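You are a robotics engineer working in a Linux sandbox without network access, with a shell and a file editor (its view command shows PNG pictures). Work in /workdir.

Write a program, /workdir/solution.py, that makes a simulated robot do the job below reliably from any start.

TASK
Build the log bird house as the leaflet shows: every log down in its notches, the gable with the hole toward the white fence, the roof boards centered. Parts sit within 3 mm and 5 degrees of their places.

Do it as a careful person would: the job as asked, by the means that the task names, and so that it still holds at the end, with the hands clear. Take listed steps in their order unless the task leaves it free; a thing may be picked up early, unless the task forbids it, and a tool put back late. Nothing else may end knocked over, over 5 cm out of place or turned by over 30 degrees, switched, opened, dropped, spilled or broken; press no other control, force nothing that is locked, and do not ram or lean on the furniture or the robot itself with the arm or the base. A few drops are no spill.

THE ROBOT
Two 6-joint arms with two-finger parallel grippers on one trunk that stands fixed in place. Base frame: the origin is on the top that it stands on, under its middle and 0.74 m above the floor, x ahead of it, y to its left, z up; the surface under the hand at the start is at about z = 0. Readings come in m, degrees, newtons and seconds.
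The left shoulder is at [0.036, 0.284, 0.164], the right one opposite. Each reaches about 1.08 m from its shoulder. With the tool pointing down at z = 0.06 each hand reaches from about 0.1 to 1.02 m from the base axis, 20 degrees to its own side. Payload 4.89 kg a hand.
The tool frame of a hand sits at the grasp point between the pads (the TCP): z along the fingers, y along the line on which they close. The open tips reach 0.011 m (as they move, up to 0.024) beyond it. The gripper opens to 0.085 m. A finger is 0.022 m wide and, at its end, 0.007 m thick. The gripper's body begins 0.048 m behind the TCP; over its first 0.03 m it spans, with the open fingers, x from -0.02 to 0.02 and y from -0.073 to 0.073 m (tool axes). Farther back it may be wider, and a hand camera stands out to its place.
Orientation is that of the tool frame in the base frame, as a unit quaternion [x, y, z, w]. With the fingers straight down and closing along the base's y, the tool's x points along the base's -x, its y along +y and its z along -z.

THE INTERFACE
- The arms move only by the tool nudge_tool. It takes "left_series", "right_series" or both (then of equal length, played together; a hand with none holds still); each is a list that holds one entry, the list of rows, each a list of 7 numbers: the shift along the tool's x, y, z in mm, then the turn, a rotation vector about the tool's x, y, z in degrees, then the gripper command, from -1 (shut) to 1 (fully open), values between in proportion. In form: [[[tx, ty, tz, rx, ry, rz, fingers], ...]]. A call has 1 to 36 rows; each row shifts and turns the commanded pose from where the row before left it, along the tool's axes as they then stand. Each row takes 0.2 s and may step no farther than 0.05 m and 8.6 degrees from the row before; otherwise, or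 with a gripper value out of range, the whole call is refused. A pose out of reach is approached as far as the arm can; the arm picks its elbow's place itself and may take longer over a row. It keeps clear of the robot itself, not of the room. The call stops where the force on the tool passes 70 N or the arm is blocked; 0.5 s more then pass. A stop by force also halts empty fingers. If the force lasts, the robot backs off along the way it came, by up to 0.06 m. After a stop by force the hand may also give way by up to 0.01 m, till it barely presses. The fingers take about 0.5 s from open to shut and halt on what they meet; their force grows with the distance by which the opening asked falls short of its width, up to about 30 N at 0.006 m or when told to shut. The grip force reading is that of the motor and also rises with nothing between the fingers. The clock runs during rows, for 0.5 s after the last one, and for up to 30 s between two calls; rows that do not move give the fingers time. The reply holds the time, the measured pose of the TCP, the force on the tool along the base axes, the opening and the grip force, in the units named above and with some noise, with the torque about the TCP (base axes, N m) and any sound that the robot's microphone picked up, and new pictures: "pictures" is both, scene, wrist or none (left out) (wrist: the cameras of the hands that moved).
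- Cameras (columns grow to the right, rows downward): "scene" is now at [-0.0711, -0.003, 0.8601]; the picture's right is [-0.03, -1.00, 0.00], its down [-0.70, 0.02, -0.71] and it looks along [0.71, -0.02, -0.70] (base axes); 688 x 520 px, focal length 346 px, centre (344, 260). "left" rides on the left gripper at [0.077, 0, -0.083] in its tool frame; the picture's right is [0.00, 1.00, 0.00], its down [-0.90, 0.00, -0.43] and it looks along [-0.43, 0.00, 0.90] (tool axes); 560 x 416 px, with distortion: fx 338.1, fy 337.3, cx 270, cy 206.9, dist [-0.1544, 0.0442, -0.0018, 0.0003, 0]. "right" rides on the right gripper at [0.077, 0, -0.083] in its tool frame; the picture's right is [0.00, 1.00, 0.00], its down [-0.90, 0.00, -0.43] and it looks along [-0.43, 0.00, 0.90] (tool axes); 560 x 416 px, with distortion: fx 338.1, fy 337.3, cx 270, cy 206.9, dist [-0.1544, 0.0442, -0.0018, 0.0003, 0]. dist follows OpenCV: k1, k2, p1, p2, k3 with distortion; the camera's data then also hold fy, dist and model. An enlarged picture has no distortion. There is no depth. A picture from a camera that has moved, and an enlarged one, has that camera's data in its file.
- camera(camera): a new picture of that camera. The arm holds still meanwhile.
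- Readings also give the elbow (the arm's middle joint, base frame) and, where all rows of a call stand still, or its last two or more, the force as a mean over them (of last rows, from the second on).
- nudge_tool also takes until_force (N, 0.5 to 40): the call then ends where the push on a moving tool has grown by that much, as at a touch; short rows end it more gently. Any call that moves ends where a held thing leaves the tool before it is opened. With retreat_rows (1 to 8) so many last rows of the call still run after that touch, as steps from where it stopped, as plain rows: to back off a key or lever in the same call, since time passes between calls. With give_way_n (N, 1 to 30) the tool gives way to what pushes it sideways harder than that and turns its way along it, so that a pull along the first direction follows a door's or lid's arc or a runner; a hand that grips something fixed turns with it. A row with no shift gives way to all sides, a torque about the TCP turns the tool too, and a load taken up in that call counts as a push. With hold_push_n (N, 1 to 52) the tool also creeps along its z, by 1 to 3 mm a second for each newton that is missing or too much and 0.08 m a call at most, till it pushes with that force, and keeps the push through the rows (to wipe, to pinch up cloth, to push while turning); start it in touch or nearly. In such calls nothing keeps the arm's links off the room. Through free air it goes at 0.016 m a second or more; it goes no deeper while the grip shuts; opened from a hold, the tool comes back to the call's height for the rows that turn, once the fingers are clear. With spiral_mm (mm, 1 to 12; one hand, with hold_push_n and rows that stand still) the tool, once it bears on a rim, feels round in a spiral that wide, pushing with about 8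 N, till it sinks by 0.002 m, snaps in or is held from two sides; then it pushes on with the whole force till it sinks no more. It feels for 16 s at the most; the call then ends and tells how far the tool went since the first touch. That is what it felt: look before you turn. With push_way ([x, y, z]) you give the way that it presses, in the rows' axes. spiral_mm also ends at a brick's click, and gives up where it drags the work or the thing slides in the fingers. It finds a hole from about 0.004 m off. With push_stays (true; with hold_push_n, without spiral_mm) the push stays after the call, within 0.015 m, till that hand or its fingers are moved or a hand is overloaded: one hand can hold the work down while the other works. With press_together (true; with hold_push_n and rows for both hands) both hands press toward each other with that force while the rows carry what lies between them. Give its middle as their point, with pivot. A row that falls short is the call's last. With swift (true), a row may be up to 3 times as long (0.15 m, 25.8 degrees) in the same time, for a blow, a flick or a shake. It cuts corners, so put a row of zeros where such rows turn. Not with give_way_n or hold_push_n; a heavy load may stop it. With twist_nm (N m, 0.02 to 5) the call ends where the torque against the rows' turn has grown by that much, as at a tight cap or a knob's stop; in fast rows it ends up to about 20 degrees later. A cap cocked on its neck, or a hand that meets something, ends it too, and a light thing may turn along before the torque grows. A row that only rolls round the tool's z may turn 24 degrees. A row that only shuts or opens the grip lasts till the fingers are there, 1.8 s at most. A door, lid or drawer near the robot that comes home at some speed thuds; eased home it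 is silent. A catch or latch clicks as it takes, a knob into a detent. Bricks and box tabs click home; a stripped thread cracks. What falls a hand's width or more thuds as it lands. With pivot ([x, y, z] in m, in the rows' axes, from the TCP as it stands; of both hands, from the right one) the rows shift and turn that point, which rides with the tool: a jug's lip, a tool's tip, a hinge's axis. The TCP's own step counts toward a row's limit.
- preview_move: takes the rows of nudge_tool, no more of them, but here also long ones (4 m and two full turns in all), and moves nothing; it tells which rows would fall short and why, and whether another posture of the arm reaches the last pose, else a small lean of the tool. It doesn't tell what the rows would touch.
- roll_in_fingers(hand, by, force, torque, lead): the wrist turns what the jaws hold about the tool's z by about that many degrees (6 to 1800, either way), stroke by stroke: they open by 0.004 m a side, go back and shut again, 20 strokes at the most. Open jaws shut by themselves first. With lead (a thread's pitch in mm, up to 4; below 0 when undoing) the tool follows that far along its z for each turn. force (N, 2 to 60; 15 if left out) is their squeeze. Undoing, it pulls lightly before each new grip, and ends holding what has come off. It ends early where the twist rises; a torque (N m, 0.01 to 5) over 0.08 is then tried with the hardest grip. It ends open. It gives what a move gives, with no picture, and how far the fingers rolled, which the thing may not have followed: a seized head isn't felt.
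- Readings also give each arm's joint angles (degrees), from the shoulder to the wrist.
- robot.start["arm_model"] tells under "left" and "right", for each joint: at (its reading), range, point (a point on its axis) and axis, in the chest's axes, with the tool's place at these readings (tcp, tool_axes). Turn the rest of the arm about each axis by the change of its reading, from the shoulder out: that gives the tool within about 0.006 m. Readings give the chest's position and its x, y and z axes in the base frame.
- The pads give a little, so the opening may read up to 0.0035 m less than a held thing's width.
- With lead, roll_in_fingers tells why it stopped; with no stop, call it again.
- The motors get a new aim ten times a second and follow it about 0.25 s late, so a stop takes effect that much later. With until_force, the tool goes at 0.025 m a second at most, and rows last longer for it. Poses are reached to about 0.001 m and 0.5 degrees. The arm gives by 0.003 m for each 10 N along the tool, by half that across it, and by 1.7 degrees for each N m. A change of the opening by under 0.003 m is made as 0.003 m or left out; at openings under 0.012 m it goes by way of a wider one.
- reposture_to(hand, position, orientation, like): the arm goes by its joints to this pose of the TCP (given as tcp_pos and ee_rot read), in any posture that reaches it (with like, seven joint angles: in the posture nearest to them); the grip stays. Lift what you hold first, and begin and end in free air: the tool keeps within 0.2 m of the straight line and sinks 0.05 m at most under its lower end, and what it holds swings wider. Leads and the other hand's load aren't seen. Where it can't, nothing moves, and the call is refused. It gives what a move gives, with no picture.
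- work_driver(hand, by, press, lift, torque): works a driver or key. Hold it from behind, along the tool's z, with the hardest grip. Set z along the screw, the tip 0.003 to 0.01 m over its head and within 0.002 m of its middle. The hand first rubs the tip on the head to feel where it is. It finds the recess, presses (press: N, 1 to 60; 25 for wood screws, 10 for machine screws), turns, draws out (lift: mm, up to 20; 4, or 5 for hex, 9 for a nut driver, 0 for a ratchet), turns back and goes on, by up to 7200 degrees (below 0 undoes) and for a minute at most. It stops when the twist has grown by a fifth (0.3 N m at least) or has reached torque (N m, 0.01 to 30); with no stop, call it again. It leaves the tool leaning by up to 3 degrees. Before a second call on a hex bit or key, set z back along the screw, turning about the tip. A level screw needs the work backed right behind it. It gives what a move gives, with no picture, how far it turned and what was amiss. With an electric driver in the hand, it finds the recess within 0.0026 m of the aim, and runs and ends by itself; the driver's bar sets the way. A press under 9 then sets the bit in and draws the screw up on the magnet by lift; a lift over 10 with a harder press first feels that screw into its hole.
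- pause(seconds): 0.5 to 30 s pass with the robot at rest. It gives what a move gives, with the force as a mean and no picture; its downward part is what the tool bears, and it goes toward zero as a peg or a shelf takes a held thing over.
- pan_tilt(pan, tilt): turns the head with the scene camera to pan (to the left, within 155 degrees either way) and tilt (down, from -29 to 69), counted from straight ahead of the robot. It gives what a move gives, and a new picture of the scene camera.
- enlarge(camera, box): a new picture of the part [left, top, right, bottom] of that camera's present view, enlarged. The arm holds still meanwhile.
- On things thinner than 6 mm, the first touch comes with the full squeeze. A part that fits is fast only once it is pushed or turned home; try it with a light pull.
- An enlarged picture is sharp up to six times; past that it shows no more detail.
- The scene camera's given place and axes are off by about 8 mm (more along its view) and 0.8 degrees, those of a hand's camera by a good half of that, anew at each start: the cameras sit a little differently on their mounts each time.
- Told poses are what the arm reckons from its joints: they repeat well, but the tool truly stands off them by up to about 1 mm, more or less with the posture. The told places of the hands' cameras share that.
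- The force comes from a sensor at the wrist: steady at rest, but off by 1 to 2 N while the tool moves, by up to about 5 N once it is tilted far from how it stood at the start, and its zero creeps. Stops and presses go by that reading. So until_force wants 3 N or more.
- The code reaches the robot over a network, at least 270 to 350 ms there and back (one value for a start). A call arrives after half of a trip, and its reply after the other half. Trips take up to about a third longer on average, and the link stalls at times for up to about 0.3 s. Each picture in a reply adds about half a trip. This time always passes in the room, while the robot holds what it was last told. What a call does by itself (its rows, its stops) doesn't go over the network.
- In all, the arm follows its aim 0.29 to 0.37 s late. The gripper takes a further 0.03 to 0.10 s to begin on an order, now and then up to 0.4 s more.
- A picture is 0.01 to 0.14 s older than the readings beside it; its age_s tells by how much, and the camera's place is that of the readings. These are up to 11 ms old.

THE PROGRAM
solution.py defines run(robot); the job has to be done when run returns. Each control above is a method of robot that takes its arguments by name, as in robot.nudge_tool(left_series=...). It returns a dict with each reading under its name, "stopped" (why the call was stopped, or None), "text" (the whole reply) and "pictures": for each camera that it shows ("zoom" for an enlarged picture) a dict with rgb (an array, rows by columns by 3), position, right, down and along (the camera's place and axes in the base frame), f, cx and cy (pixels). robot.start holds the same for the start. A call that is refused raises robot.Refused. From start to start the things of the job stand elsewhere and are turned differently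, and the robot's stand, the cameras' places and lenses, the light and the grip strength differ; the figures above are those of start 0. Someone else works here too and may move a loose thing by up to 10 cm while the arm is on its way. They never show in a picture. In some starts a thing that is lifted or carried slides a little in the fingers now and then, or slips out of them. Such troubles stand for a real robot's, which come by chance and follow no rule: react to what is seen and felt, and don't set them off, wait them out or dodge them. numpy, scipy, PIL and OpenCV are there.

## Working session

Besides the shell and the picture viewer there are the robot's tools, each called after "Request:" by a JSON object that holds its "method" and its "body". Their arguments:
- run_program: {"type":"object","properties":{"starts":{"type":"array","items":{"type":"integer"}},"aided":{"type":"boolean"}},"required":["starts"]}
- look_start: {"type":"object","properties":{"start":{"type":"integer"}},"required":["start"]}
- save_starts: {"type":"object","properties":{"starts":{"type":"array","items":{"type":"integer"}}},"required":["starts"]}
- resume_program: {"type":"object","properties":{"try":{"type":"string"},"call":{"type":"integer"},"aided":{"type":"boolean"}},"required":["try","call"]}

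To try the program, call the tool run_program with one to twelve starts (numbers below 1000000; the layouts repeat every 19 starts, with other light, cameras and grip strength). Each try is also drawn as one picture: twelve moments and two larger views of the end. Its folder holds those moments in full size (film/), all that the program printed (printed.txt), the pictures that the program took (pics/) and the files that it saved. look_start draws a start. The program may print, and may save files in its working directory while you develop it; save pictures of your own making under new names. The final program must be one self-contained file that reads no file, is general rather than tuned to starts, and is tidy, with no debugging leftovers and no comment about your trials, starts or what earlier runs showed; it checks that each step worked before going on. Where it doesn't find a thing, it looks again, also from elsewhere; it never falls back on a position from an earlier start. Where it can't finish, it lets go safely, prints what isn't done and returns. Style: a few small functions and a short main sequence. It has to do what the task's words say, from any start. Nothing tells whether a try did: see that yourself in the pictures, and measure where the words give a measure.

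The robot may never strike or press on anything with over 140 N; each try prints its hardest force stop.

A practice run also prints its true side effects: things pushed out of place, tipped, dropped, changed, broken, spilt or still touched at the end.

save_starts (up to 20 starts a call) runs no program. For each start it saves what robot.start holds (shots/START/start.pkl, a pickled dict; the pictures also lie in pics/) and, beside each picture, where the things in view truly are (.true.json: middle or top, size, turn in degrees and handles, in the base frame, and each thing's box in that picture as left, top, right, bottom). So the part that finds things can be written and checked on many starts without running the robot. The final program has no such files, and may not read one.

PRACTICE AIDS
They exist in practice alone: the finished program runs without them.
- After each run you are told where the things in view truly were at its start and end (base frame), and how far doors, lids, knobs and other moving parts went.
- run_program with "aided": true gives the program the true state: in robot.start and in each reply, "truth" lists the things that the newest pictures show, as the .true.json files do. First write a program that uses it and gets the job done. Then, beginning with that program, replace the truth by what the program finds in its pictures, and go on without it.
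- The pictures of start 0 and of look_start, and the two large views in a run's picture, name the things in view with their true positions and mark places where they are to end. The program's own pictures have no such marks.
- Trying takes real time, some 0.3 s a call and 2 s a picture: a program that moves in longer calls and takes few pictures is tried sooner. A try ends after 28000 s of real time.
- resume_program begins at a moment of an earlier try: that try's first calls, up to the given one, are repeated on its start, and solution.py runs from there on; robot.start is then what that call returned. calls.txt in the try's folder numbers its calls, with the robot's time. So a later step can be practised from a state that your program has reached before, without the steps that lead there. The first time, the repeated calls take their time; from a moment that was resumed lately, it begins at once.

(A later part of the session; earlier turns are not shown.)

```bash
cd /workdir; cat src/c_robot.py src/d_arm.py src/e_plan.py
```

```text
# ---------------------------------------------------------------- the robot's build

SIDES = {'left': 1, 'right': -1}
WIDE_OPEN = 0.085
DOWN = np.diag([-1.0, 1.0, -1.0, 1.0])
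LENS = shift(0.077, 0, -0.083) @ turn('y', -25.5) @ turn('z', 90)
WRIST, UPPER_ARM, FOREARM = 0.242, 0.425, 0.392
UP = np.array([0.0, 0.0, 1.0])
PLENTY = 0.03

PALM = Shape([block((-20, 20), (-73, 73), (-90, -48)), block((-55, -30), (-18, 18), (-127, -88)),
              block((35, 102), (-18, 18), (-125, -78))], one_box=False)


def pointing(x, y, z, yaw=0, tilt=0, lean=0):
    """A tool's pose; with no tilt or lean its fingers point straight down."""
    return shift(x, y, z) @ turn('z', yaw) @ turn('y', tilt) @ turn('x', lean) @ DOWN


def fingertip(width):
    """How far the tips reach beyond the tool's origin."""
    return np.sqrt(0.057 ** 2 - (width / 2 - 0.0055) ** 2) - 0.0327


@functools.lru_cache(None)
def fingers(millimetres):
    half, tip = millimetres / 2, fingertip(millimetres * MM) / MM
    pads = [block((-11, 11), (s * half, s * (half + 8)), (tip - 38, tip)) for s in (-1, 1)]
    knuckles = [block((-15, 15), (s * half, s * (half + 31)), (-48, tip - 36)) for s in (-1, 1)]
    return Shape(pads + knuckles, one_box=False)


@functools.lru_cache(None)
def finger_screen(millimetres):
    """A little more than what the fingers hide from a camera."""
    half, tip = millimetres / 2, fingertip(millimetres * MM) / MM
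    pads = [np.r_[block((-13, 13), (s * (half - 1.5), s * (half + 11)), (tip + 2,)),
                  block((-16, 16), (s * (half - 1.5), s * (half + 19)), (tip - 40,))] for s in (-1, 1)]
    knuckles = [np.r_[block((-17, 17), (s * (half - 1.5), s * (half + 27)), (tip - 35,)),
                      block((-22, 22), (s * 4, s * 73), (-52, -90))] for s in (-1, 1)]
    return Shape(pads + knuckles)


def arm_axes(side, place, way):
    """The arm's base and wrist, and its directions ahead, inward and along the wrist, for a tool's place and z."""
    s = SIDES[side]
    base, wrist = np.array([0.06, 0.42 * s, 0.164]), place - WRIST * way
    x, y, _ = (wrist - base).T
    heading = np.arctan2(y, x) + s * np.arcsin(np.minimum(0.134 / np.hypot(x, y), 1))
    ahead = np.column_stack([np.cos(heading), np.sin(heading), 0 * x])
    leftward = np.cross(UP, ahead)
    return base, wrist, ahead, -s * leftward, unit(np.cross(way, leftward))


def rolls(side, poses):
    """The angle of the last joint."""
    x, z = poses[:, :3, 0], poses[:, :3, 2]
    along = arm_axes(side, poses[:, :3, 3], z)[4]
    return np.arctan2((x * np.cross(z, along)).sum(1), -(x * along).sum(1))


def links(side, poses):
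    """The arm's links as capsules (from, to, radius) for tool poses, and how far within easy reach these are."""
    z = poses[:, :3, 2]
    base, wrist, ahead, inward, along = arm_axes(side, poses[:, :3, 3], z)
    hinge = wrist - 0.1 * along
    out, up = ((hinge - base) * ahead).sum(1), hinge[:, 2] - base[2]
    span = np.hypot(out, up)
    lean = np.arctan2(out, up) - np.arccos(np.minimum((UPPER_ARM ** 2 + span ** 2 - FOREARM ** 2) / (2 * UPPER_ARM * span), 1))
    upper = ahead * np.sin(lean)[:, None] + UP * np.cos(lean)[:, None]
    shoulder = base + 0.138 * inward
    elbow = base + 0.007 * inward + UPPER_ARM * upper
    below = 0.03 * (ahead * np.cos(lean)[:, None] - UP * np.sin(lean)[:, None])
    corners = [shoulder + below + way * 0.036 * inward for way in (-1, 1)]
    capsules = [(corner, corner + 0.44 * upper, 0.032) for corner in corners]
    capsules += [(shoulder, shoulder + 0.42 * upper, 0.058), (shoulder - 0.1 * inward, shoulder + 0.04 * inward, 0.06),
                 (elbow - 0.025 * inward, elbow + 0.17 * inward, 0.058), (elbow, hinge - 0.127 * inward, 0.038),
                 (hinge - 0.165 * inward, hinge, 0.04), (hinge - 0.035 * along, wrist, 0.04),
                 (wrist - 0.037 * z, wrist + 0.117 * z, 0.04)]
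    limits = [span - 0.3, 2 * (0.808 - span), 0.1 * (168 * DEG - abs(rolls(side, poses))),
              0.3 * (0.93 - abs((z * inward).sum(1))), 0.2 * (along[:, 2] + 0.8), 0.2 * ((along * ahead).sum(1) + 0.1)]
    return capsules, np.min(limits, 0)


def blend(side, a, b, shares):
    """Poses on the way from a to b; the last joint turns evenly and so stays in its range."""
    ends = np.array([a, b])
    weights = np.column_stack([1 - shares, shares])
    place, z, roll = weights @ ends[:, :3, 3], unit(weights @ ends[:, :3, 2]), weights @ rolls(side, ends)[:, None]
    along = arm_axes(side, place, z)[4]
    x = np.sin(roll) * np.cross(z, along) - np.cos(roll) * along
    poses = np.tile(np.eye(4), (len(shares), 1, 1))
    poses[:, :3] = np.stack([x, np.cross(z, x), z, place], -1)
    return poses


# ---------------------------------------------------------------- clearances

def boxes_of(bodies):
    """Obstacles are rounded boxes: the way into their frame, their half sizes and their rounding."""
    return [(inv(pose @ shift(*middle)), half, 0.0) for shape, pose in bodies for middle, half in shape.boxes]


def capsule_box(a, b, radius):
    pose = shift(*(a + b) / 2)
    pose[:3, :3] = np.linalg.svd((b - a)[None])[2].T
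    return inv(pose), np.array([np.linalg.norm(b - a) / 2, 0, 0]), radius


def hand_boxes(pose, width):
    return boxes_of([(PALM, pose), (fingers(round(width / MM)), pose)])


def arm_boxes(side, pose, width):
    return [capsule_box(a[0], b[0], radius) for a, b, radius in links(side, pose[None])[0]] + hand_boxes(pose, width)


def clearance(clouds, boxes, plenty=PLENTY + 0.01):
    """For each cloud of points its least distance from the boxes, up to a distance that is plenty."""
    backs, halves, radii = (np.array(column, np.float32) for column in zip(*boxes))

    def distances(points, k):
        beyond = abs(backs[k, :3, :3] @ points + backs[k, :3, 3:]) - halves[k, :, None]
        return np.sqrt((np.maximum(beyond, 0) ** 2).sum(1)) + np.minimum(beyond.max(1), 0) - radii[k, None]

    clouds = clouds.astype(np.float32).transpose(0, 2, 1)
    middles = clouds.mean(2)
    sizes = np.sqrt(((clouds - middles[..., None]) ** 2).sum(1).max(1))
    near, cloud = np.nonzero(distances(middles.T, slice(None)) - sizes < plenty)
    least = np.full(len(clouds), plenty)
    for part in (slice(first, first + 500) for first in range(0, len(near), 500)):
        np.minimum.at(least, cloud[part], distances(clouds[cloud[part]], near[part]).min(1))
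    return least


def shape_clearance(shape, poses, boxes):
    return clearance(shape.skin @ poses[:, :3, :3].transpose(0, 2, 1) + poses[:, None, :3, 3], boxes)


def arm_clearance(side, poses, boxes):
    """The room that is left around the arm and the palm, beyond what they need; below zero where out of reach."""
    capsules, room = links(side, poses)
    room = np.minimum(room, PLENTY)
    for a, b, radius in capsules:
        left = room > -0.02
        shares = np.linspace(0, 1, 2 + int(np.linalg.norm(b[0] - a[0]) / 0.02))[:, None]
        points = a[left, None] + (b - a)[left, None] * shares
        room[left] = np.minimum(room[left], clearance(points, boxes, radius + 0.04) - radius - 0.007)
    left = room > -0.02
    room[left] = np.minimum(room[left], shape_clearance(PALM, poses[left], boxes) - 0.007)
    return room


# ---------------------------------------------------------------- an arm

class Arm:
    """One arm: its moves, its camera and what it holds (part, at the pose hold within the tool's frame)."""

    def __init__(self, robot, side):
        self.robot, self.side = robot, side
        self.rest = pointing(0.48, 0.28 * SIDES[side], 0.5)
        self.mount, self.offset, self.bias = np.eye(4), np.zeros(3), np.zeros(3)
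        self.asked = WIDE_OPEN
        self.part = self.hold = None
        self.read(robot.start)
        self.pose = self.measured

    def read(self, reply):
        self.measured = shift(*(reply[self.side + '_tcp_pos'] + self.bias))
        self.measured[:3, :3] = Rotation.from_quat(reply[self.side + '_ee_rot']).as_matrix()
        self.width = reply[self.side + '_gripper_width']
        self.force = np.array(reply[self.side + '_contact_force'])  #D

    def nudge(self, steps, **options):
        rows = [[*map(float, step / STEP_UNITS), 2 * self.asked / WIDE_OPEN - 1] for step in steps]
        return self.robot.nudge_tool(**{self.side + '_series': [rows]}, **options)

    def play(self, poses, **options):
        """Runs through the poses, one to a row. Tells why it stopped short, if it did."""
        for first in range(0, len(poses), 36):
            chain = [self.pose, *poses[first:first + 36]]
            reply = self.nudge([untwist(inv(a) @ b) for a, b in zip(chain, chain[1:])], pictures='none', **options)
            self.read(reply)
            self.pose = chain[-1]
            if reply['stopped']:
                self.pose = self.measured
                return reply['stopped']
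        return None

    def rows_to(self, start, goal, pace):
        """Poses from start to goal that begin and end gently."""
        fine = blend(self.side, start, goal, np.linspace(0, 1, 13))
        count = int(np.ceil(12 * max(effort(a, b, pace) for a, b in zip(fine, fine[1:])) + 1.05))
        weights = np.r_[0.3, 0.7, np.ones(count - 3), 0.7, 0.3] if count > 2 else np.ones(count)
        return list(blend(self.side, start, goal, np.cumsum(weights) / weights.sum()))

    def follow(self, *goals, pace=1.0, **options):
        stops = [self.pose, *goals]
        return self.play([pose for a, b in zip(stops, stops[1:]) for pose in self.rows_to(a, b, pace)], **options)

    def grip(self, opening):
        self.asked = min(opening, WIDE_OPEN)
        self.play([self.pose])

    def look(self):
        """A view from the hand. Its camera's place tells the tool's pose more steadily than the readings do."""
        reply = self.nudge([np.zeros(6)], pictures='wrist')
        view = View(reply['pictures'][self.side], self.mount, self.offset)
        self.pose = view.told @ inv(LENS)
        self.bias = self.pose[:3, 3] - reply[self.side + '_tcp_pos']
        self.read(reply)
        view.screens = [(finger_screen(round(self.width / MM)), self.pose)]
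        return view

    def boxes(self, pose):
        load = [(self.part.kind.shape, pose @ self.hold)] if self.part else []
        return arm_boxes(self.side, pose, self.width) + boxes_of(load)

    def room(self, poses, boxes):
        """The room that is left around the arm, its fingers and what they hold."""
        room = arm_clearance(self.side, poses, boxes)
        near = room > -0.02
        tips = shape_clearance(fingers(round(max(self.asked, self.width) / MM)), poses[near], boxes)
        if self.part:
            tips = np.minimum(tips, shape_clearance(self.part.kind.shape, poses[near] @ self.hold, boxes))
        room[near] = np.minimum(room[near], tips - 3 * MM)
        return room

    def route(self, goal, boxes):
        """The stops on a good way to a goal; where the usual stops don't do, others around both ends are tried."""
        stops, chance = [self.pose, goal, self.rest], np.random.default_rng(0)
        for end in (self.pose, goal):
            stops += [shift(z=rise) @ end for rise in (0.04, 0.1, 0.18)]
            for turned in blend(self.side, shift(z=0.04) @ end, self.rest, np.array([0.15, 0.35, 0.6])):
                stops += [turned, shift(*(turned - end)[:3, 3]) @ end]
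        way = self.way_through(np.array(stops), boxes)
        for size in () if way else np.linspace(0.1, 1, 60):
            for end in (self.pose, goal):
                stops.append(shift(*size * chance.normal((0, 0, 0.1), 0.07)) @ end @ twist(np.r_[0, 0, 0, size * chance.normal(0, 0.35, 3)]))
        return way or self.way_through(np.array(stops), boxes)

    def way_through(self, stops, boxes):
        """The way from the first stop to the second that is short and well clear of the boxes; empty if there is none."""
        rooms = self.room(stops, boxes)
        free = (rooms > 0) | (np.arange(len(stops)) < 2)
        stops, rooms, angles = stops[free], rooms[free], rolls(self.side, stops[free])
        rows = np.array([[effort(a, b, 1) for a in stops] for b in stops]) + abs(angles - angles[:, None]) / (16 * DEG)
        costs, known = 3 + rows, set()
        while len(known) < 500:
            before, way = shortest_path(costs, directed=False, indices=1, return_predecessors=True)[1], [0]
            while before[way[-1]] >= 0:
                way.append(before[way[-1]])
            legs = {(min(leg), max(leg)) for leg in zip(way, way[1:])} - known
            if not legs:
                return list(stops[way[1:]])
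            for i, j in legs:
                room = self.room(blend(self.side, stops[i], stops[j], np.linspace(0, 1, 4 + int(2 * rows[i, j]))), boxes)
                passable = room.min() > min(0, rooms[[i, j]].min() - 2 * MM)
                costs[i, j] = costs[j, i] = passable * (3 + rows[i, j] * (1 + 6 * np.mean((1 - room / PLENTY) ** 2)))
            known |= legs
        return []


def effort(a, b, pace):
    """How many rows it takes from one pose to another."""
    distance, angle = gap(a, b)
    return max(distance / (0.045 * pace), angle / 8)


# ---------------------------------------------------------------- parts, their places and the ways to hold them

TILTS = 0, -8, 8, -16, 16, -25, 25, -35, 35, -45, 45, -55, 55
GRASP = np.dtype([('tool', float, (4, 4)), ('way', float, 3), ('width', int), ('cost', float)])


class Kind:
    """What the parts of one kind share: a shape, the turns that leave it the same, its rests on a table, and grasps.

    A hold is (roll about x, width, height of the line that the tool aims at, how far below it the tips reach,
    offsets along x, cost), in degrees and mm. Each is tried with the tool tilted about its closing line.
    Grasps from which the camera sees the mark count as better. A round part follows fingers that lean,
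    and how it is rolled shows only from close by.
    """

    def __init__(self, name, shape, tint, turns, mark, holds, is_round=False):
        self.name, self.shape, self.tint, self.is_round = name, shape, tint, is_round
        self.turns = np.array([shift()] + [turn(axis, 180) for axis in turns])
        self.corners = np.concatenate(shape.solids)
        self.spine = np.linspace(-0.95, 0.95, 9)[:, None] * (self.corners[:, 0].max(), 0, 0) + UP * (self.corners[:, 2].min() + 4.5 * MM)
        self.rests = [self.rest(roll) for roll in sorted({hold[0] for hold in holds}, key=abs)]
        grasps = []
        for roll, width, height, reach, offsets, cost in holds:
            for offset, tilt in itertools.product(offsets, TILTS):
                beyond = (reach - 11 * np.sin(abs(tilt) * DEG)) / np.cos(tilt * DEG)
                tool = shift(offset * MM, 0, height * MM) @ turn('x', roll) @ turn('y', tilt) @ DOWN
                tool = tool @ shift(z=beyond * MM - fingertip(width * MM))
                x, y, z = apply(inv(tool @ LENS), np.array(mark) * MM)
                awkward = (tilt / 25) ** 2 + (offset / 30) ** 2 + max(-tilt / 12, 0) ** 2 + 3 * (abs(y) > 0.55 * z)
                grasps.append((tool, turn('x', roll)[:3, 2], width, cost + awkward))
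        grasps = np.rec.array(grasps, GRASP)
        self.grasps = grasps[shape_clearance(PALM, grasps.tool, boxes_of([(shape, shift())])) > 5 * MM]

    def rest(self, roll):
        """The pose in which it lies on the table, rolled by so many degrees."""
        return shift(z=-apply(turn('x', roll), self.corners)[:, 2].min()) @ turn('x', roll)


def log_kind(name, shape, notch):
    offsets = [o for o in (0, -10, 10, -20, 20, -30, 30, -42, 42) if abs(o) < notch - 12] + [-notch - 20, notch + 20]
    holds = [(0, 20, 0, reach, offsets, cost) for reach, cost in ((8.3, 0), (5.3, 1), (2.5, 3))]
    return Kind(name, shape, 'wood', 'xyz', (10 - notch, 0, 8), holds, is_round=True)


SHORT_LOG, LONG_LOG = log_kind('short log', SHORT, 45), log_kind('long log', LONG, 60)
GABLE_END = Kind('gable', GABLE, 'wood', 'z', (-76, 0, 15),
                 [(0, 20, 30, 10, (0, -12, 12, -24, 24, -36, 36), 0), (90, 60, 30, 5, (0,), 0), (-90, 60, 30, 5, (0,), 0)])
ROOF_BOARD = Kind('roof board', BOARD, 'green', 'xyz', (-90, 0, 4),
                  [(0, 38, 0, 1.5, (0, -10, 10, -20, 20, -30, 30, -45, 45, -60, 60), 0)])
KINDS = SHORT_LOG, LONG_LOG, GABLE_END, ROOF_BOARD


class Part:
    """A loose part. A perched one lies on other things; hole tells for a gable whether it is the one with the hole."""

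    def __init__(self, kind, pose, perched=False):
        self.kind, self.pose, self.perched = kind, pose, perched
        self.hole, self.ring, self.penalty = None, None, 0

    @property
    def body(self):
        return self.kind.shape, self.pose

    @property
    def spine(self):
        return apply(self.pose, self.kind.spine)

    def fits(self, place):
        return self.kind is place.kind and self.hole == place.hole

    def matches(self, other):
        return other.kind is self.kind and min(np.linalg.norm(self.spine - spine, axis=1).max() for spine in (other.spine, other.spine[::-1])) < 0.03

    def runs_into(self, bodies):
        return clearance(self.spine[None], boxes_of(bodies))[0] < 2 * MM


class Place:
    """Where a part belongs on the floor; the fingers let go of it at release, and it comes down to there with a slant."""

    def __init__(self, name, kind, pose, release=shift(), slant=0.0, hole=None):
        self.name, self.kind, self.pose, self.release, self.slant, self.hole = name, kind, pose, pose @ release, slant, hole

    def above(self, height):
        return self.release @ shift(0, self.slant * min(height, 8 * MM), height)


def leaflet_steps():
    """The places, step by step as on the leaflet."""
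    steps = []
    for layer in range(3):
        z = (33 + 22 * layer) * MM
        steps.append([Place(f'short log in layer {layer + 1}', SHORT_LOG, shift(x * MM, 0, z) @ turn('z', 90)) for x in (60, -60)])
        steps.append([Place(f'long log in layer {layer + 1}', LONG_LOG, shift(0, y * MM, z + 11 * MM)) for y in (45, -45)])
    top = shift(z=88 * MM)
    steps.append([Place(name, GABLE_END, top @ shift(x * MM) @ turn('z', 90), hole=x > 0)
                  for name, x in (('gable with the hole', 60), ('plain gable', -60))])
    steps.append([Place('ridge log', LONG_LOG, top @ shift(z=(RIDGE_SEAT + 5.5) * MM))])
    slopes = [top @ turn('z', side) @ shift(0, -EAVE[0] * MM, EAVE[1] * MM) @ turn('x', PITCH) for side in (0, 180)]
    steps.append([Place('lower roof board', ROOF_BOARD, s @ shift(0, 19 * MM, 4.5 * MM), shift(0, 1.2 * MM, 0.3 * MM), 0.5) for s in slopes])
    steps.append([Place('upper roof board', ROOF_BOARD, s @ shift(0, 57 * MM, 4.5 * MM), shift(0, 6.5 * MM, 7.5 * MM)) for s in slopes])
    return steps


STEPS = leaflet_steps()


def cramp(side, frames, grasps, boxes, spare, rise):
    """A cost for how cramped grasps of parts at frames are, with fingers that open by spare and rise; inf where they won't do."""
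    tools, ways = frames @ grasps.tool, (frames[..., :3, :3] @ grasps.way[..., None])[..., 0]
    widths = np.broadcast_to(grasps.width, ways.shape[:-1])
    room = np.where(tools[..., 2, 2] < -0.45, PLENTY, -1.0)
    for width, distance in itertools.product(set(widths.flat), (0, rise / 2, rise)):
        left = (room > 0) & (widths == width)
        poses = tools[left]
        poses[:, :3, 3] += ways[left] * distance
        free = links(side, poses)[1] > 0
        free[free] = shape_clearance(fingers(width + spare), poses[free], boxes) > 0.8 * MM
        room[left] = np.where(free, room[left], -1)
        if free.any():
            left &= room > 0
            room[left] = np.minimum(room[left], arm_clearance(side, poses[free], boxes))
    return np.where(room > 0, 2 * (1 - room / 0.015).clip(0) ** 2, np.inf)


def cheapest(costs, further, bound=np.inf):
    """The least sum, if under a bound, of the costs and of further ones that are slow to work out, and its index."""
    order, best = np.argsort(costs), None
    for first in range(0, len(order), 80):
        batch = order[first:first + 80]
        batch = batch[costs[batch] < bound]
        if not len(batch):
            break
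        totals = costs[batch] + further(batch)
        if totals.min() < bound:
            bound, best = totals.min(), batch[totals.argmin()]
    return bound, best
```

```bash
cd /workdir; cat src/f_find.py src/g_bench.py
```

```text
# ---------------------------------------------------------------- finding things on the table

CELL = 3 * MM
CELLS = np.stack(np.meshgrid(np.arange(0.38, 1.12, CELL), np.arange(-0.85, 0.85, CELL), [0], indexing='ij'), -1)[:, :, 0]


def tints(rgb):
    """How surely colours are those of bare wood and of green paint, from -1 to 1."""
    r, g, b = np.moveaxis(np.log(rgb + 8), -1, 0)
    return {'wood': ((r - b - 0.02) / 0.12).clip(-1, 1), 'green': ((g - (r + b) / 2 - 0.15) / 0.08).clip(-1, 1)}


def table_maps(views, known, height):
    """The tints at a height above the table, seen from above; zero where no view shows it."""
    points = CELLS + UP * height
    known = [(shape.crate, pose) for shape, pose in known]
    maps, count = {'wood': 0, 'green': 0}, 1e-6
    for view in views:
        seen = view.shows(points, known)
        count = count + seen
        for name, tint in tints(view.colours(view.project(points))).items():
            maps[name] = maps[name] + tint * seen
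    return {name: (total / count).astype(np.float32) for name, total in maps.items()}


def rectangles(tint, length, width):
    """Poses on the table where a rectangle of that size stands out from a map, the clearest first."""
    reach = int(np.hypot(length, width) / 2 / CELL) + 4
    around = np.stack(np.meshgrid(*[np.arange(-reach, reach + 1) * CELL] * 2, [0], indexing='ij'), -1)[:, :, 0]
    yaws, scores = np.arange(-90, 90, 4), []
    for yaw in yaws:
        x, y, _ = np.moveaxis(abs(apply(turn('z', -yaw), around)), -1, 0)
        inside = (x < length / 2) & (y < width / 2 - 2 * MM)
        flanks = (x < length / 2) & (abs(y - width / 2 - 6 * MM) < 3.5 * MM)
        scores.append(cv2.filter2D(tint, -1, 0.6 * inside / inside.sum() - 0.4 * flanks / flanks.sum()))
    best, yaw = np.max(scores, 0), yaws[np.argmax(scores, 0)]
    while best.max() > 0.4:
        cell = np.unravel_index(best.argmax(), best.shape)
        pose = shift(*CELLS[cell]) @ turn('z', yaw[cell])
        yield pose
        x, y, _ = np.moveaxis(abs(apply(inv(pose), CELLS)), -1, 0)
        best[(x < 0.6 * length) & (y < 0.7 * width)] = 0


def views_showing(views, pose, count, others=()):
    """The few views that show the most of what lies around a pose, from nearest."""
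    points = apply(pose, block((-70, 0, 70), (-10, 10), (25,)))
    worth = [view.shows(points, others).sum() / np.linalg.norm(view.pose[:3, 3] - pose[:3, 3]) for view in views]
    return [views[i] for i in np.argsort(worth)[::-1][:count] if worth[i] > 0]


def find_floor(views):
    """The floor's frame, as well as cameras that aren't set yet tell it."""
    for middle in itertools.islice(rectangles(table_maps(views, [], 20 * MM)['wood'], 0.235, 0.18), 3):
        near = views_showing(views, middle, 3)
        frames = [middle @ turn('z', yaw) @ shift(-17.5 * MM) for yaw in (0, 180)]
        fits = max(([Fit([view], FLOOR, frame, (20, 20, 8, 1, 1, 4)) for view in near] for frame in frames),
                   key=lambda fits: sum(fit.support for fit in fits))
        best = max(fits, key=lambda fit: fit.support)
        if best.match > 0.5:
            return level(best.pose)
    return None


def find_stand(views, x, yaw):
    """The fit of a leaflet stand that stands about x ahead."""
    guesses = [shift(x, y) @ turn('z', yaw + off) for y in np.arange(-0.24, 0.25, 0.06) for off in (-8, 0, 8)]
    fits = [Fit([view], STAND, guess, (35, 35, 4, 0.5, 0.5, 5)) for guess in guesses for view in views]
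    best = sorted(fits, key=lambda fit: -fit.support)[:4]
    return max((Fit(views, STAND, level(fit.pose), (12, 12, 2, 0.3, 0.3, 2)) for fit in best), key=lambda fit: fit.support)


def find_rail(views):
    fits = [Fit(views, RAIL_TOP, shift(0, y), (0.1, 30, 5, 0.5, 0.3, 0.5)) for y in np.arange(-0.8, -0.5, 0.05)]
    return max(fits, key=lambda fit: fit.support)


def stands_out(fit, tint):
    """Whether a fitted outline has the tint within it, and less of it around."""
    inside, outside = (np.concatenate([tints(o.view.colours(o.pixels[None] + o.normals * step))[tint][0] for o in fit.outlines
                                       if len(o.points)]).mean() for step in (-4, 4))
    return inside > 0.4 and inside - outside > 0.4


def identify(views, spot, tint, known):
    """The part that explains a bar at a spot best, and its fit."""
    near, fits = views_showing(views, spot, 3, known), []
    for kind in (kind for kind in KINDS if kind.tint == tint):
        for rest in kind.rests:
            guess, spread = spot @ shift(0, -11 * MM * rest[1, 2]) @ rest, np.abs(rest[:3, :3].T) @ [(22, 0.5), (7, 0.5), (2, 4)]
            fits.append((Fit(near, [(kind.shape, shift())], guess, spread.T.ravel(), known), kind, rest))
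    fit, kind, rest = max(fits, key=lambda option: option[0].support)
    return Part(kind, level(fit.pose @ inv(rest)) @ rest), fit


def find_parts(views, known):
    """The parts that lie loose in the views, apart from the known bodies."""
    found, maps = [], table_maps(views, known, 12 * MM)
    for tint, width in (('wood', 0.022), ('green', 0.038)):
        for spot in itertools.islice(rectangles(maps[tint], 0.16, width), 30):
            part, fit = identify(views, spot, tint, known)
            if fit.match > 0.45 and stands_out(fit, tint):
                found.append((fit.support, part))
                part.fit = fit  #D
    parts = []
    for _, part in sorted(found, key=lambda pair: -pair[0]):
        if not part.runs_into(known + [other.body for other in parts]):
            parts.append(part)
    return parts


def ring_contrast(view, gable):
    """How clearly a view shows the rim of a hole on a gable's face."""
    face = np.sign(apply(inv(gable), view.pose[:3, 3])[1])
    around = np.linspace(0, 2 * np.pi, 24, endpoint=False)
    rings = np.array([[(r * np.cos(a), 10 * face, 27.6 + r * np.sin(a)) for a in around] for r in (9, 15)]) * MM
    inner, outer = np.log(view.colours(view.project(apply(gable, rings))) + 15)
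    return np.median(np.linalg.norm(inner - outer, axis=1))


# ---------------------------------------------------------------- the bench: what stands where, and looking at it

LANES, PARKED = ((0.125, 0), (0.54, 180)), (0.125, 0.22)
LEAFLET_LANE = [(Shape([block((345, 540), (-450, 450), (0, 50))]), shift())]
SWEEPS = ((0.68, 0.14), (0.92, 0.12), (0.88, 0.42), (0.62, 0.42)), ((0.6, 0.05), (0.8, 0.27), (0.97, 0.25), (0.75, 0.55), (0.5, 0.5))
UNSEEN = [(Shape([block((350, 1200), (-700, 700), (0, 70))]), shift())]
AIMS = np.array([pointing(0, 0, 0, *angles) for angles in itertools.product(range(-180, 180, 30), range(-45, 46, 15), range(-45, 46, 15))])


class Bench:
    """The arms, and the things around them as they were last seen."""

    def __init__(self, robot):
        self.left, self.right = self.arms = [Arm(robot, side) for side in SIDES]
        self.floor = None
        self.stands, self.homes, self.rail, self.loose, self.built = [], [], [], [], []

    def house(self):
        """The bodies of the floor and of what is built on it, in the floor's frame."""
        return FLOOR + [(place.kind.shape, place.pose) for place in self.built]

    def fixtures(self, stands=None):
        stands = self.stands if stands is None else stands
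        return [body for stand in stands for body in moved(stand, STAND)] + ([] if self.floor is None else moved(self.floor, self.house()))

    def bodies(self, but=(), stands=None):
        return self.fixtures(stands) + [part.body for part in self.loose if part not in but]

    def open_places(self):
        return [place for step in STEPS for place in step if place not in self.built]

    def missing(self):
        return [kind for kind in KINDS if sum(part.kind is kind for part in self.loose) < sum(place.kind is kind for place in self.open_places())]

    def boxes(self, arm, but=(), extra=(), stands=None):
        """All that an arm has to keep clear of: as it is now or, for a plan with these stands, with the other arm at rest."""
        other = self.other(arm)
        return boxes_of(TABLE + self.rail + self.bodies(but, stands) + list(extra)) + other.boxes(other.pose if stands is None else other.rest)

    def other(self, arm):
        return self.right if arm is self.left else self.left

    def travel(self, arm, goal, extra=()):
        if max(gap(arm.pose, goal) / np.array([MM, 0.3])) > 1:
            stops = arm.route(goal, self.boxes(arm, extra=extra))
            why = arm.follow(*stops) if stops else 'no free way'
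            if why or gap(arm.measured, goal)[0] > 0.015:
                raise Trouble(f'the {arm.side} arm did not get through ({why})')

    def take_turn(self, arm):
        """Gets the other arm out of the way."""
        other = self.other(arm)
        self.travel(other, other.rest)

    def view_of(self, arm, point, distance, wish=None, toward=None, aside=0):
        """A list with a view of a point from about that far, if there is room: the tool turned as wished, or the sight toward."""
        self.take_turn(arm)
        sight = (LENS @ turn('x', 10) @ turn('y', aside))[:3, 2]
        stretches = np.repeat([1, 1.2, 1.45, 1.8], len(AIMS))
        poses = np.tile(AIMS, (4, 1, 1))
        rays = poses[:, :3, :3] @ sight
        poses[:, :3, 3] = point - rays * (distance * stretches)[:, None] - poses[:, :3, :3] @ LENS[:3, 3]
        turns = Rotation.from_matrix(poses[:, :3, :3] @ (arm.pose if wish is None else wish)[:3, :3].T).magnitude()
        costs = (turns / ((150 if wish is None else 30) * DEG)) ** 2 + (np.log(stretches) / 0.2) ** 2
        if wish is None:
            costs += (np.arccos((rays @ unit(toward)).clip(-1, 1)) / (15 * DEG)) ** 2
        boxes = self.boxes(arm, extra=UNSEEN)
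        for batch in np.array_split(np.argsort(costs), 12):
            for pose in poses[batch[arm.room(poses[batch], boxes) > 0.015][:4]]:
                if arm.route(pose, boxes):
                    arm.asked = 0
                    self.travel(arm, pose, UNSEEN)
                    return [arm.look()]
        return []

    def high_views(self, x, y, z, yaw, tilt):
        """A view by each hand from a pose that is above anything on the table."""
        views = []
        for arm in self.arms:
            s, arm.asked = SIDES[arm.side], 0
            arm.follow(shift(z=max(0, z - arm.pose[2, 3])) @ arm.pose, pointing(x, y * s, z, yaw * s, tilt))
            views.append(arm.look())
            arm.follow(arm.rest)
        return views

    def find_stands(self):
        for arm in self.arms if self.stands else ():
            self.travel(arm, arm.rest)
        views = self.high_views(0.36, 0.23, 0.45, -90, -5)
        fits = [Fit(views, STAND, stand, (12, 12, 2, 0.3, 0.3, 3)) for stand in self.stands]
        print('stands', [(xyyaw(f.pose), round(f.match, 2)) for f in fits])  #D
        if not fits or min(fit.match for fit in fits) < 0.45:
            fits = [find_stand(views, x, yaw) for x, yaw in ((self.stands[0][0, 3] if fits else 0.075, 0), (0.555, 180))]
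            print('stands anew', [(xyyaw(f.pose), round(f.match, 2)) for f in fits])  #D
        self.stands = [level(fit.pose) for fit in fits]

    def find_floor(self):
        views = []
        for pose in ((0.68, 0.12, 0.38, 0, 5), (0.73, 0.2, 0.36, -90, 10), (0.6, 0.26, 0.42, 0, 0)):
            views += self.high_views(*pose)
            self.floor = find_floor(views)
            if self.floor is not None:
                return
        raise Trouble('the floor of the bird house is not found')

    def set_cameras(self):
        """Works out from views of the floor how each camera sits on its hand, and how the arms' reckonings differ."""
        wishes = ((0, 0, 0.42, 22), (60, 30, 0.33, -12), (120, 0, 0.27, 0), (0, -15, 0.42, -22), (-60, 30, 0.33, 12), (-120, 0, 0.27, 0))
        places = []
        for arm in self.arms:
            middle = apply(self.floor, np.array([0.0175, 0, 0.02]))
            views = [view for yaw, tilt, far, aside in wishes for view in self.view_of(arm, middle, far, pointing(0, 0, 0, yaw, tilt), aside=aside)]
            arm.mount, self.floor = calibrate(views, self.floor)
            places.append(self.floor[:3, 3].copy())
            print(arm.side, 'mount', untwist(arm.mount) / np.repeat([MM, DEG], 3), xyyaw(self.floor))  #D
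        self.floor[:3, 3] = np.mean(places, 0)
        for arm, place in zip(self.arms, places):
            arm.offset = self.floor[:3, 3] - place

    def nearer(self, point):
        return self.left if point[1] > 0 else self.right

    def find_loose(self, spots):
        """Looks at spots of the table, and notes the parts that lie loose there."""
        views = [view for spot in spots for view in self.view_of(self.nearer(spot), spot, 0.45, toward=-UP)]
        if not views:
            return
        if not self.rail:
            rail = find_rail(views)
            self.rail = moved(shift(0, rail.pose[1, 3]), RAIL) if rail.match > 0.4 else []
            print('rail', xyyaw(rail.pose), rail.match)  #D
        known = self.fixtures() + self.rail

        def shown(part):
            return any(view.shows(part.spine + UP * 0.02, known).all() for view in views)

        found = find_parts(views, known)
        for part in found:
            if not shown(part) and not any(old.matches(part) for old in self.loose):
                views += self.view_of(self.nearer(part.pose[:3, 3]), part.pose[:3, 3], 0.35, toward=-UP)
        found = [part for part in find_parts(views, known) if shown(part)] if len(views) > len(spots) else list(filter(shown, found))
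        for part, old in itertools.product(found, self.loose):
            if old.matches(part):
                part.ring, part.penalty = old.ring, old.penalty
        self.loose = found + [old for old in self.loose if old.perched or not (shown(old) or old.runs_into([part.body for part in found]))]
        print('loose', len(views), len(self.loose), ' | '.join('%s %s %.2f' % (p.kind.name[0], xyyaw(p.pose).round(), p.fit.match) for p in found))  #D

    def ring_of(self, gable):
        """How clearly a gable's face shows the rim of a hole."""
        middle = apply(gable.pose, np.array([0, 0, 0.03]))
        for arm in (self.nearer(middle), self.other(self.nearer(middle))):
            across = gable.pose[:3, 1] * np.sign(gable.pose[:3, 1] @ (middle - arm.rest[:3, 3]))
            for view in self.view_of(arm, middle, 0.22, toward=across - 0.9 * UP):
                fit = Fit([view], [(GABLE, shift())], gable.pose, (6, 6, 1, 1, 0.5, 3), self.bodies([gable]))
                print('gable', xyyaw(fit.pose), fit.match, 'ring', ring_contrast(view, fit.pose))  #D
                if fit.match > 0.5:
                    return ring_contrast(view, fit.pose)
        raise Trouble('the face of a gable cannot be seen')

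    def find_holes(self):
        gables = [part for part in self.loose if part.kind is GABLE_END]
        wanted = [place.hole for place in self.open_places() if place.kind is GABLE_END]
        for gable in gables if len(wanted) > 1 else ():
            gable.ring = gable.ring or self.ring_of(gable)
        for gable in gables if wanted else ():
            gable.hole = wanted[0] if len(wanted) == 1 else gable.ring > max([other.ring for other in gables if other is not gable] or [0.25])

    def take_stock(self, spots):
        """Looks at the spots for loose parts and, while some are missing, over the whole table."""
        self.find_loose([spot * (1, 1, 0) for spot in spots])
        for sweep in SWEEPS:
            if self.missing():
                self.find_loose([np.array([x, y * s, 0]) for s in (1, -1) for x, y in sweep])
        self.find_holes()

    def lane(self, index, start, goal):
        """The poses through which a stand is carried: set straight, then sideways."""
        x, yaw = LANES[index]
        stops = [start, *(shift(x, end[1, 3]) @ turn('z', yaw) for end in (start, goal)), goal]
        return [pose for a, b in zip(stops, stops[1:]) for pose in between(a, b, 0.014)]

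    def parkings(self):
        """Poses for the stands: as they stand, and as far to either side as there is room."""
        around = boxes_of(self.rail + self.bodies(stands=[]))

        def farthest(index, way):
            (x, yaw), stand = LANES[index], self.stands[index]
            goals = (shift(x, y) @ turn('z', yaw) for y in np.linspace(way * PARKED[index], 0, 9))
            return next((goal for goal in goals if shape_clearance(
                STAND[1][0], np.array(self.lane(index, stand, goal)), around).min() > 5 * MM), stand)

        return [self.stands] + [[farthest(0, way), farthest(1, way)] for way in (1, -1)]

    def carry_stand(self, index, goal):
        """Lifts a stand by the top edge of its card and sets it down at the goal."""
        start, options = self.stands[index], []
        for arm, yaw in itertools.product(self.arms, (90, -90)):
            grasp, rooms = STAND[0][1] @ shift(1.5 * MM, 0, 0.3) @ turn('z', yaw) @ DOWN, []
            for stand in self.lane(index, start, goal)[::4] + [goal]:
                stands = [stand if i == index else other for i, other in enumerate(self.stands)]
                tools = np.array([stand @ grasp, stand @ grasp @ shift(z=-0.05)])
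                rooms.append(arm_clearance(arm.side, tools, self.boxes(arm, stands=stands)).min())
            options.append((min(rooms), arm, grasp))
        print('stand options', np.array([o[0] for o in options]) * 1000)  #D
        room, arm, grasp = max((option for option in options if not option[1].part), key=lambda option: option[0])
        if room < 0:
            raise Trouble('a stand is out of reach')
        self.take_turn(arm)
        arm.asked = 0.04
        self.travel(arm, start @ grasp @ shift(z=-0.05))
        if not arm.follow(start @ grasp, pace=0.3, until_force=6):
            arm.grip(0)
            lift, lane = shift(z=0.012), self.lane(index, start, goal)
            if MM < arm.width < 6 * MM and not arm.play([lift @ stand @ grasp for stand in [start, start, *lane, goal]]):
                arm.follow(goal @ grasp, pace=0.15)
                self.stands[index] = goal
        arm.grip(0.04)
        arm.follow(arm.pose @ shift(z=-0.05), pace=0.5)

    def park(self, goals):
        """Moves the stands; the far one makes way first, and the near one comes home first."""
        for _ in range(4):
            wrong = [i for i, stand in enumerate(self.stands) if max(gap(stand, goals[i]) / np.array([0.015, 4])) > 1]
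            if not wrong:
                return
            for index in wrong if goals is self.homes else wrong[::-1]:
                self.carry_stand(index, goals[index])
                if self.stands[index] is not goals[index]:
                    break
            self.find_stands()
        raise Trouble('the stands do not go where they should')
```

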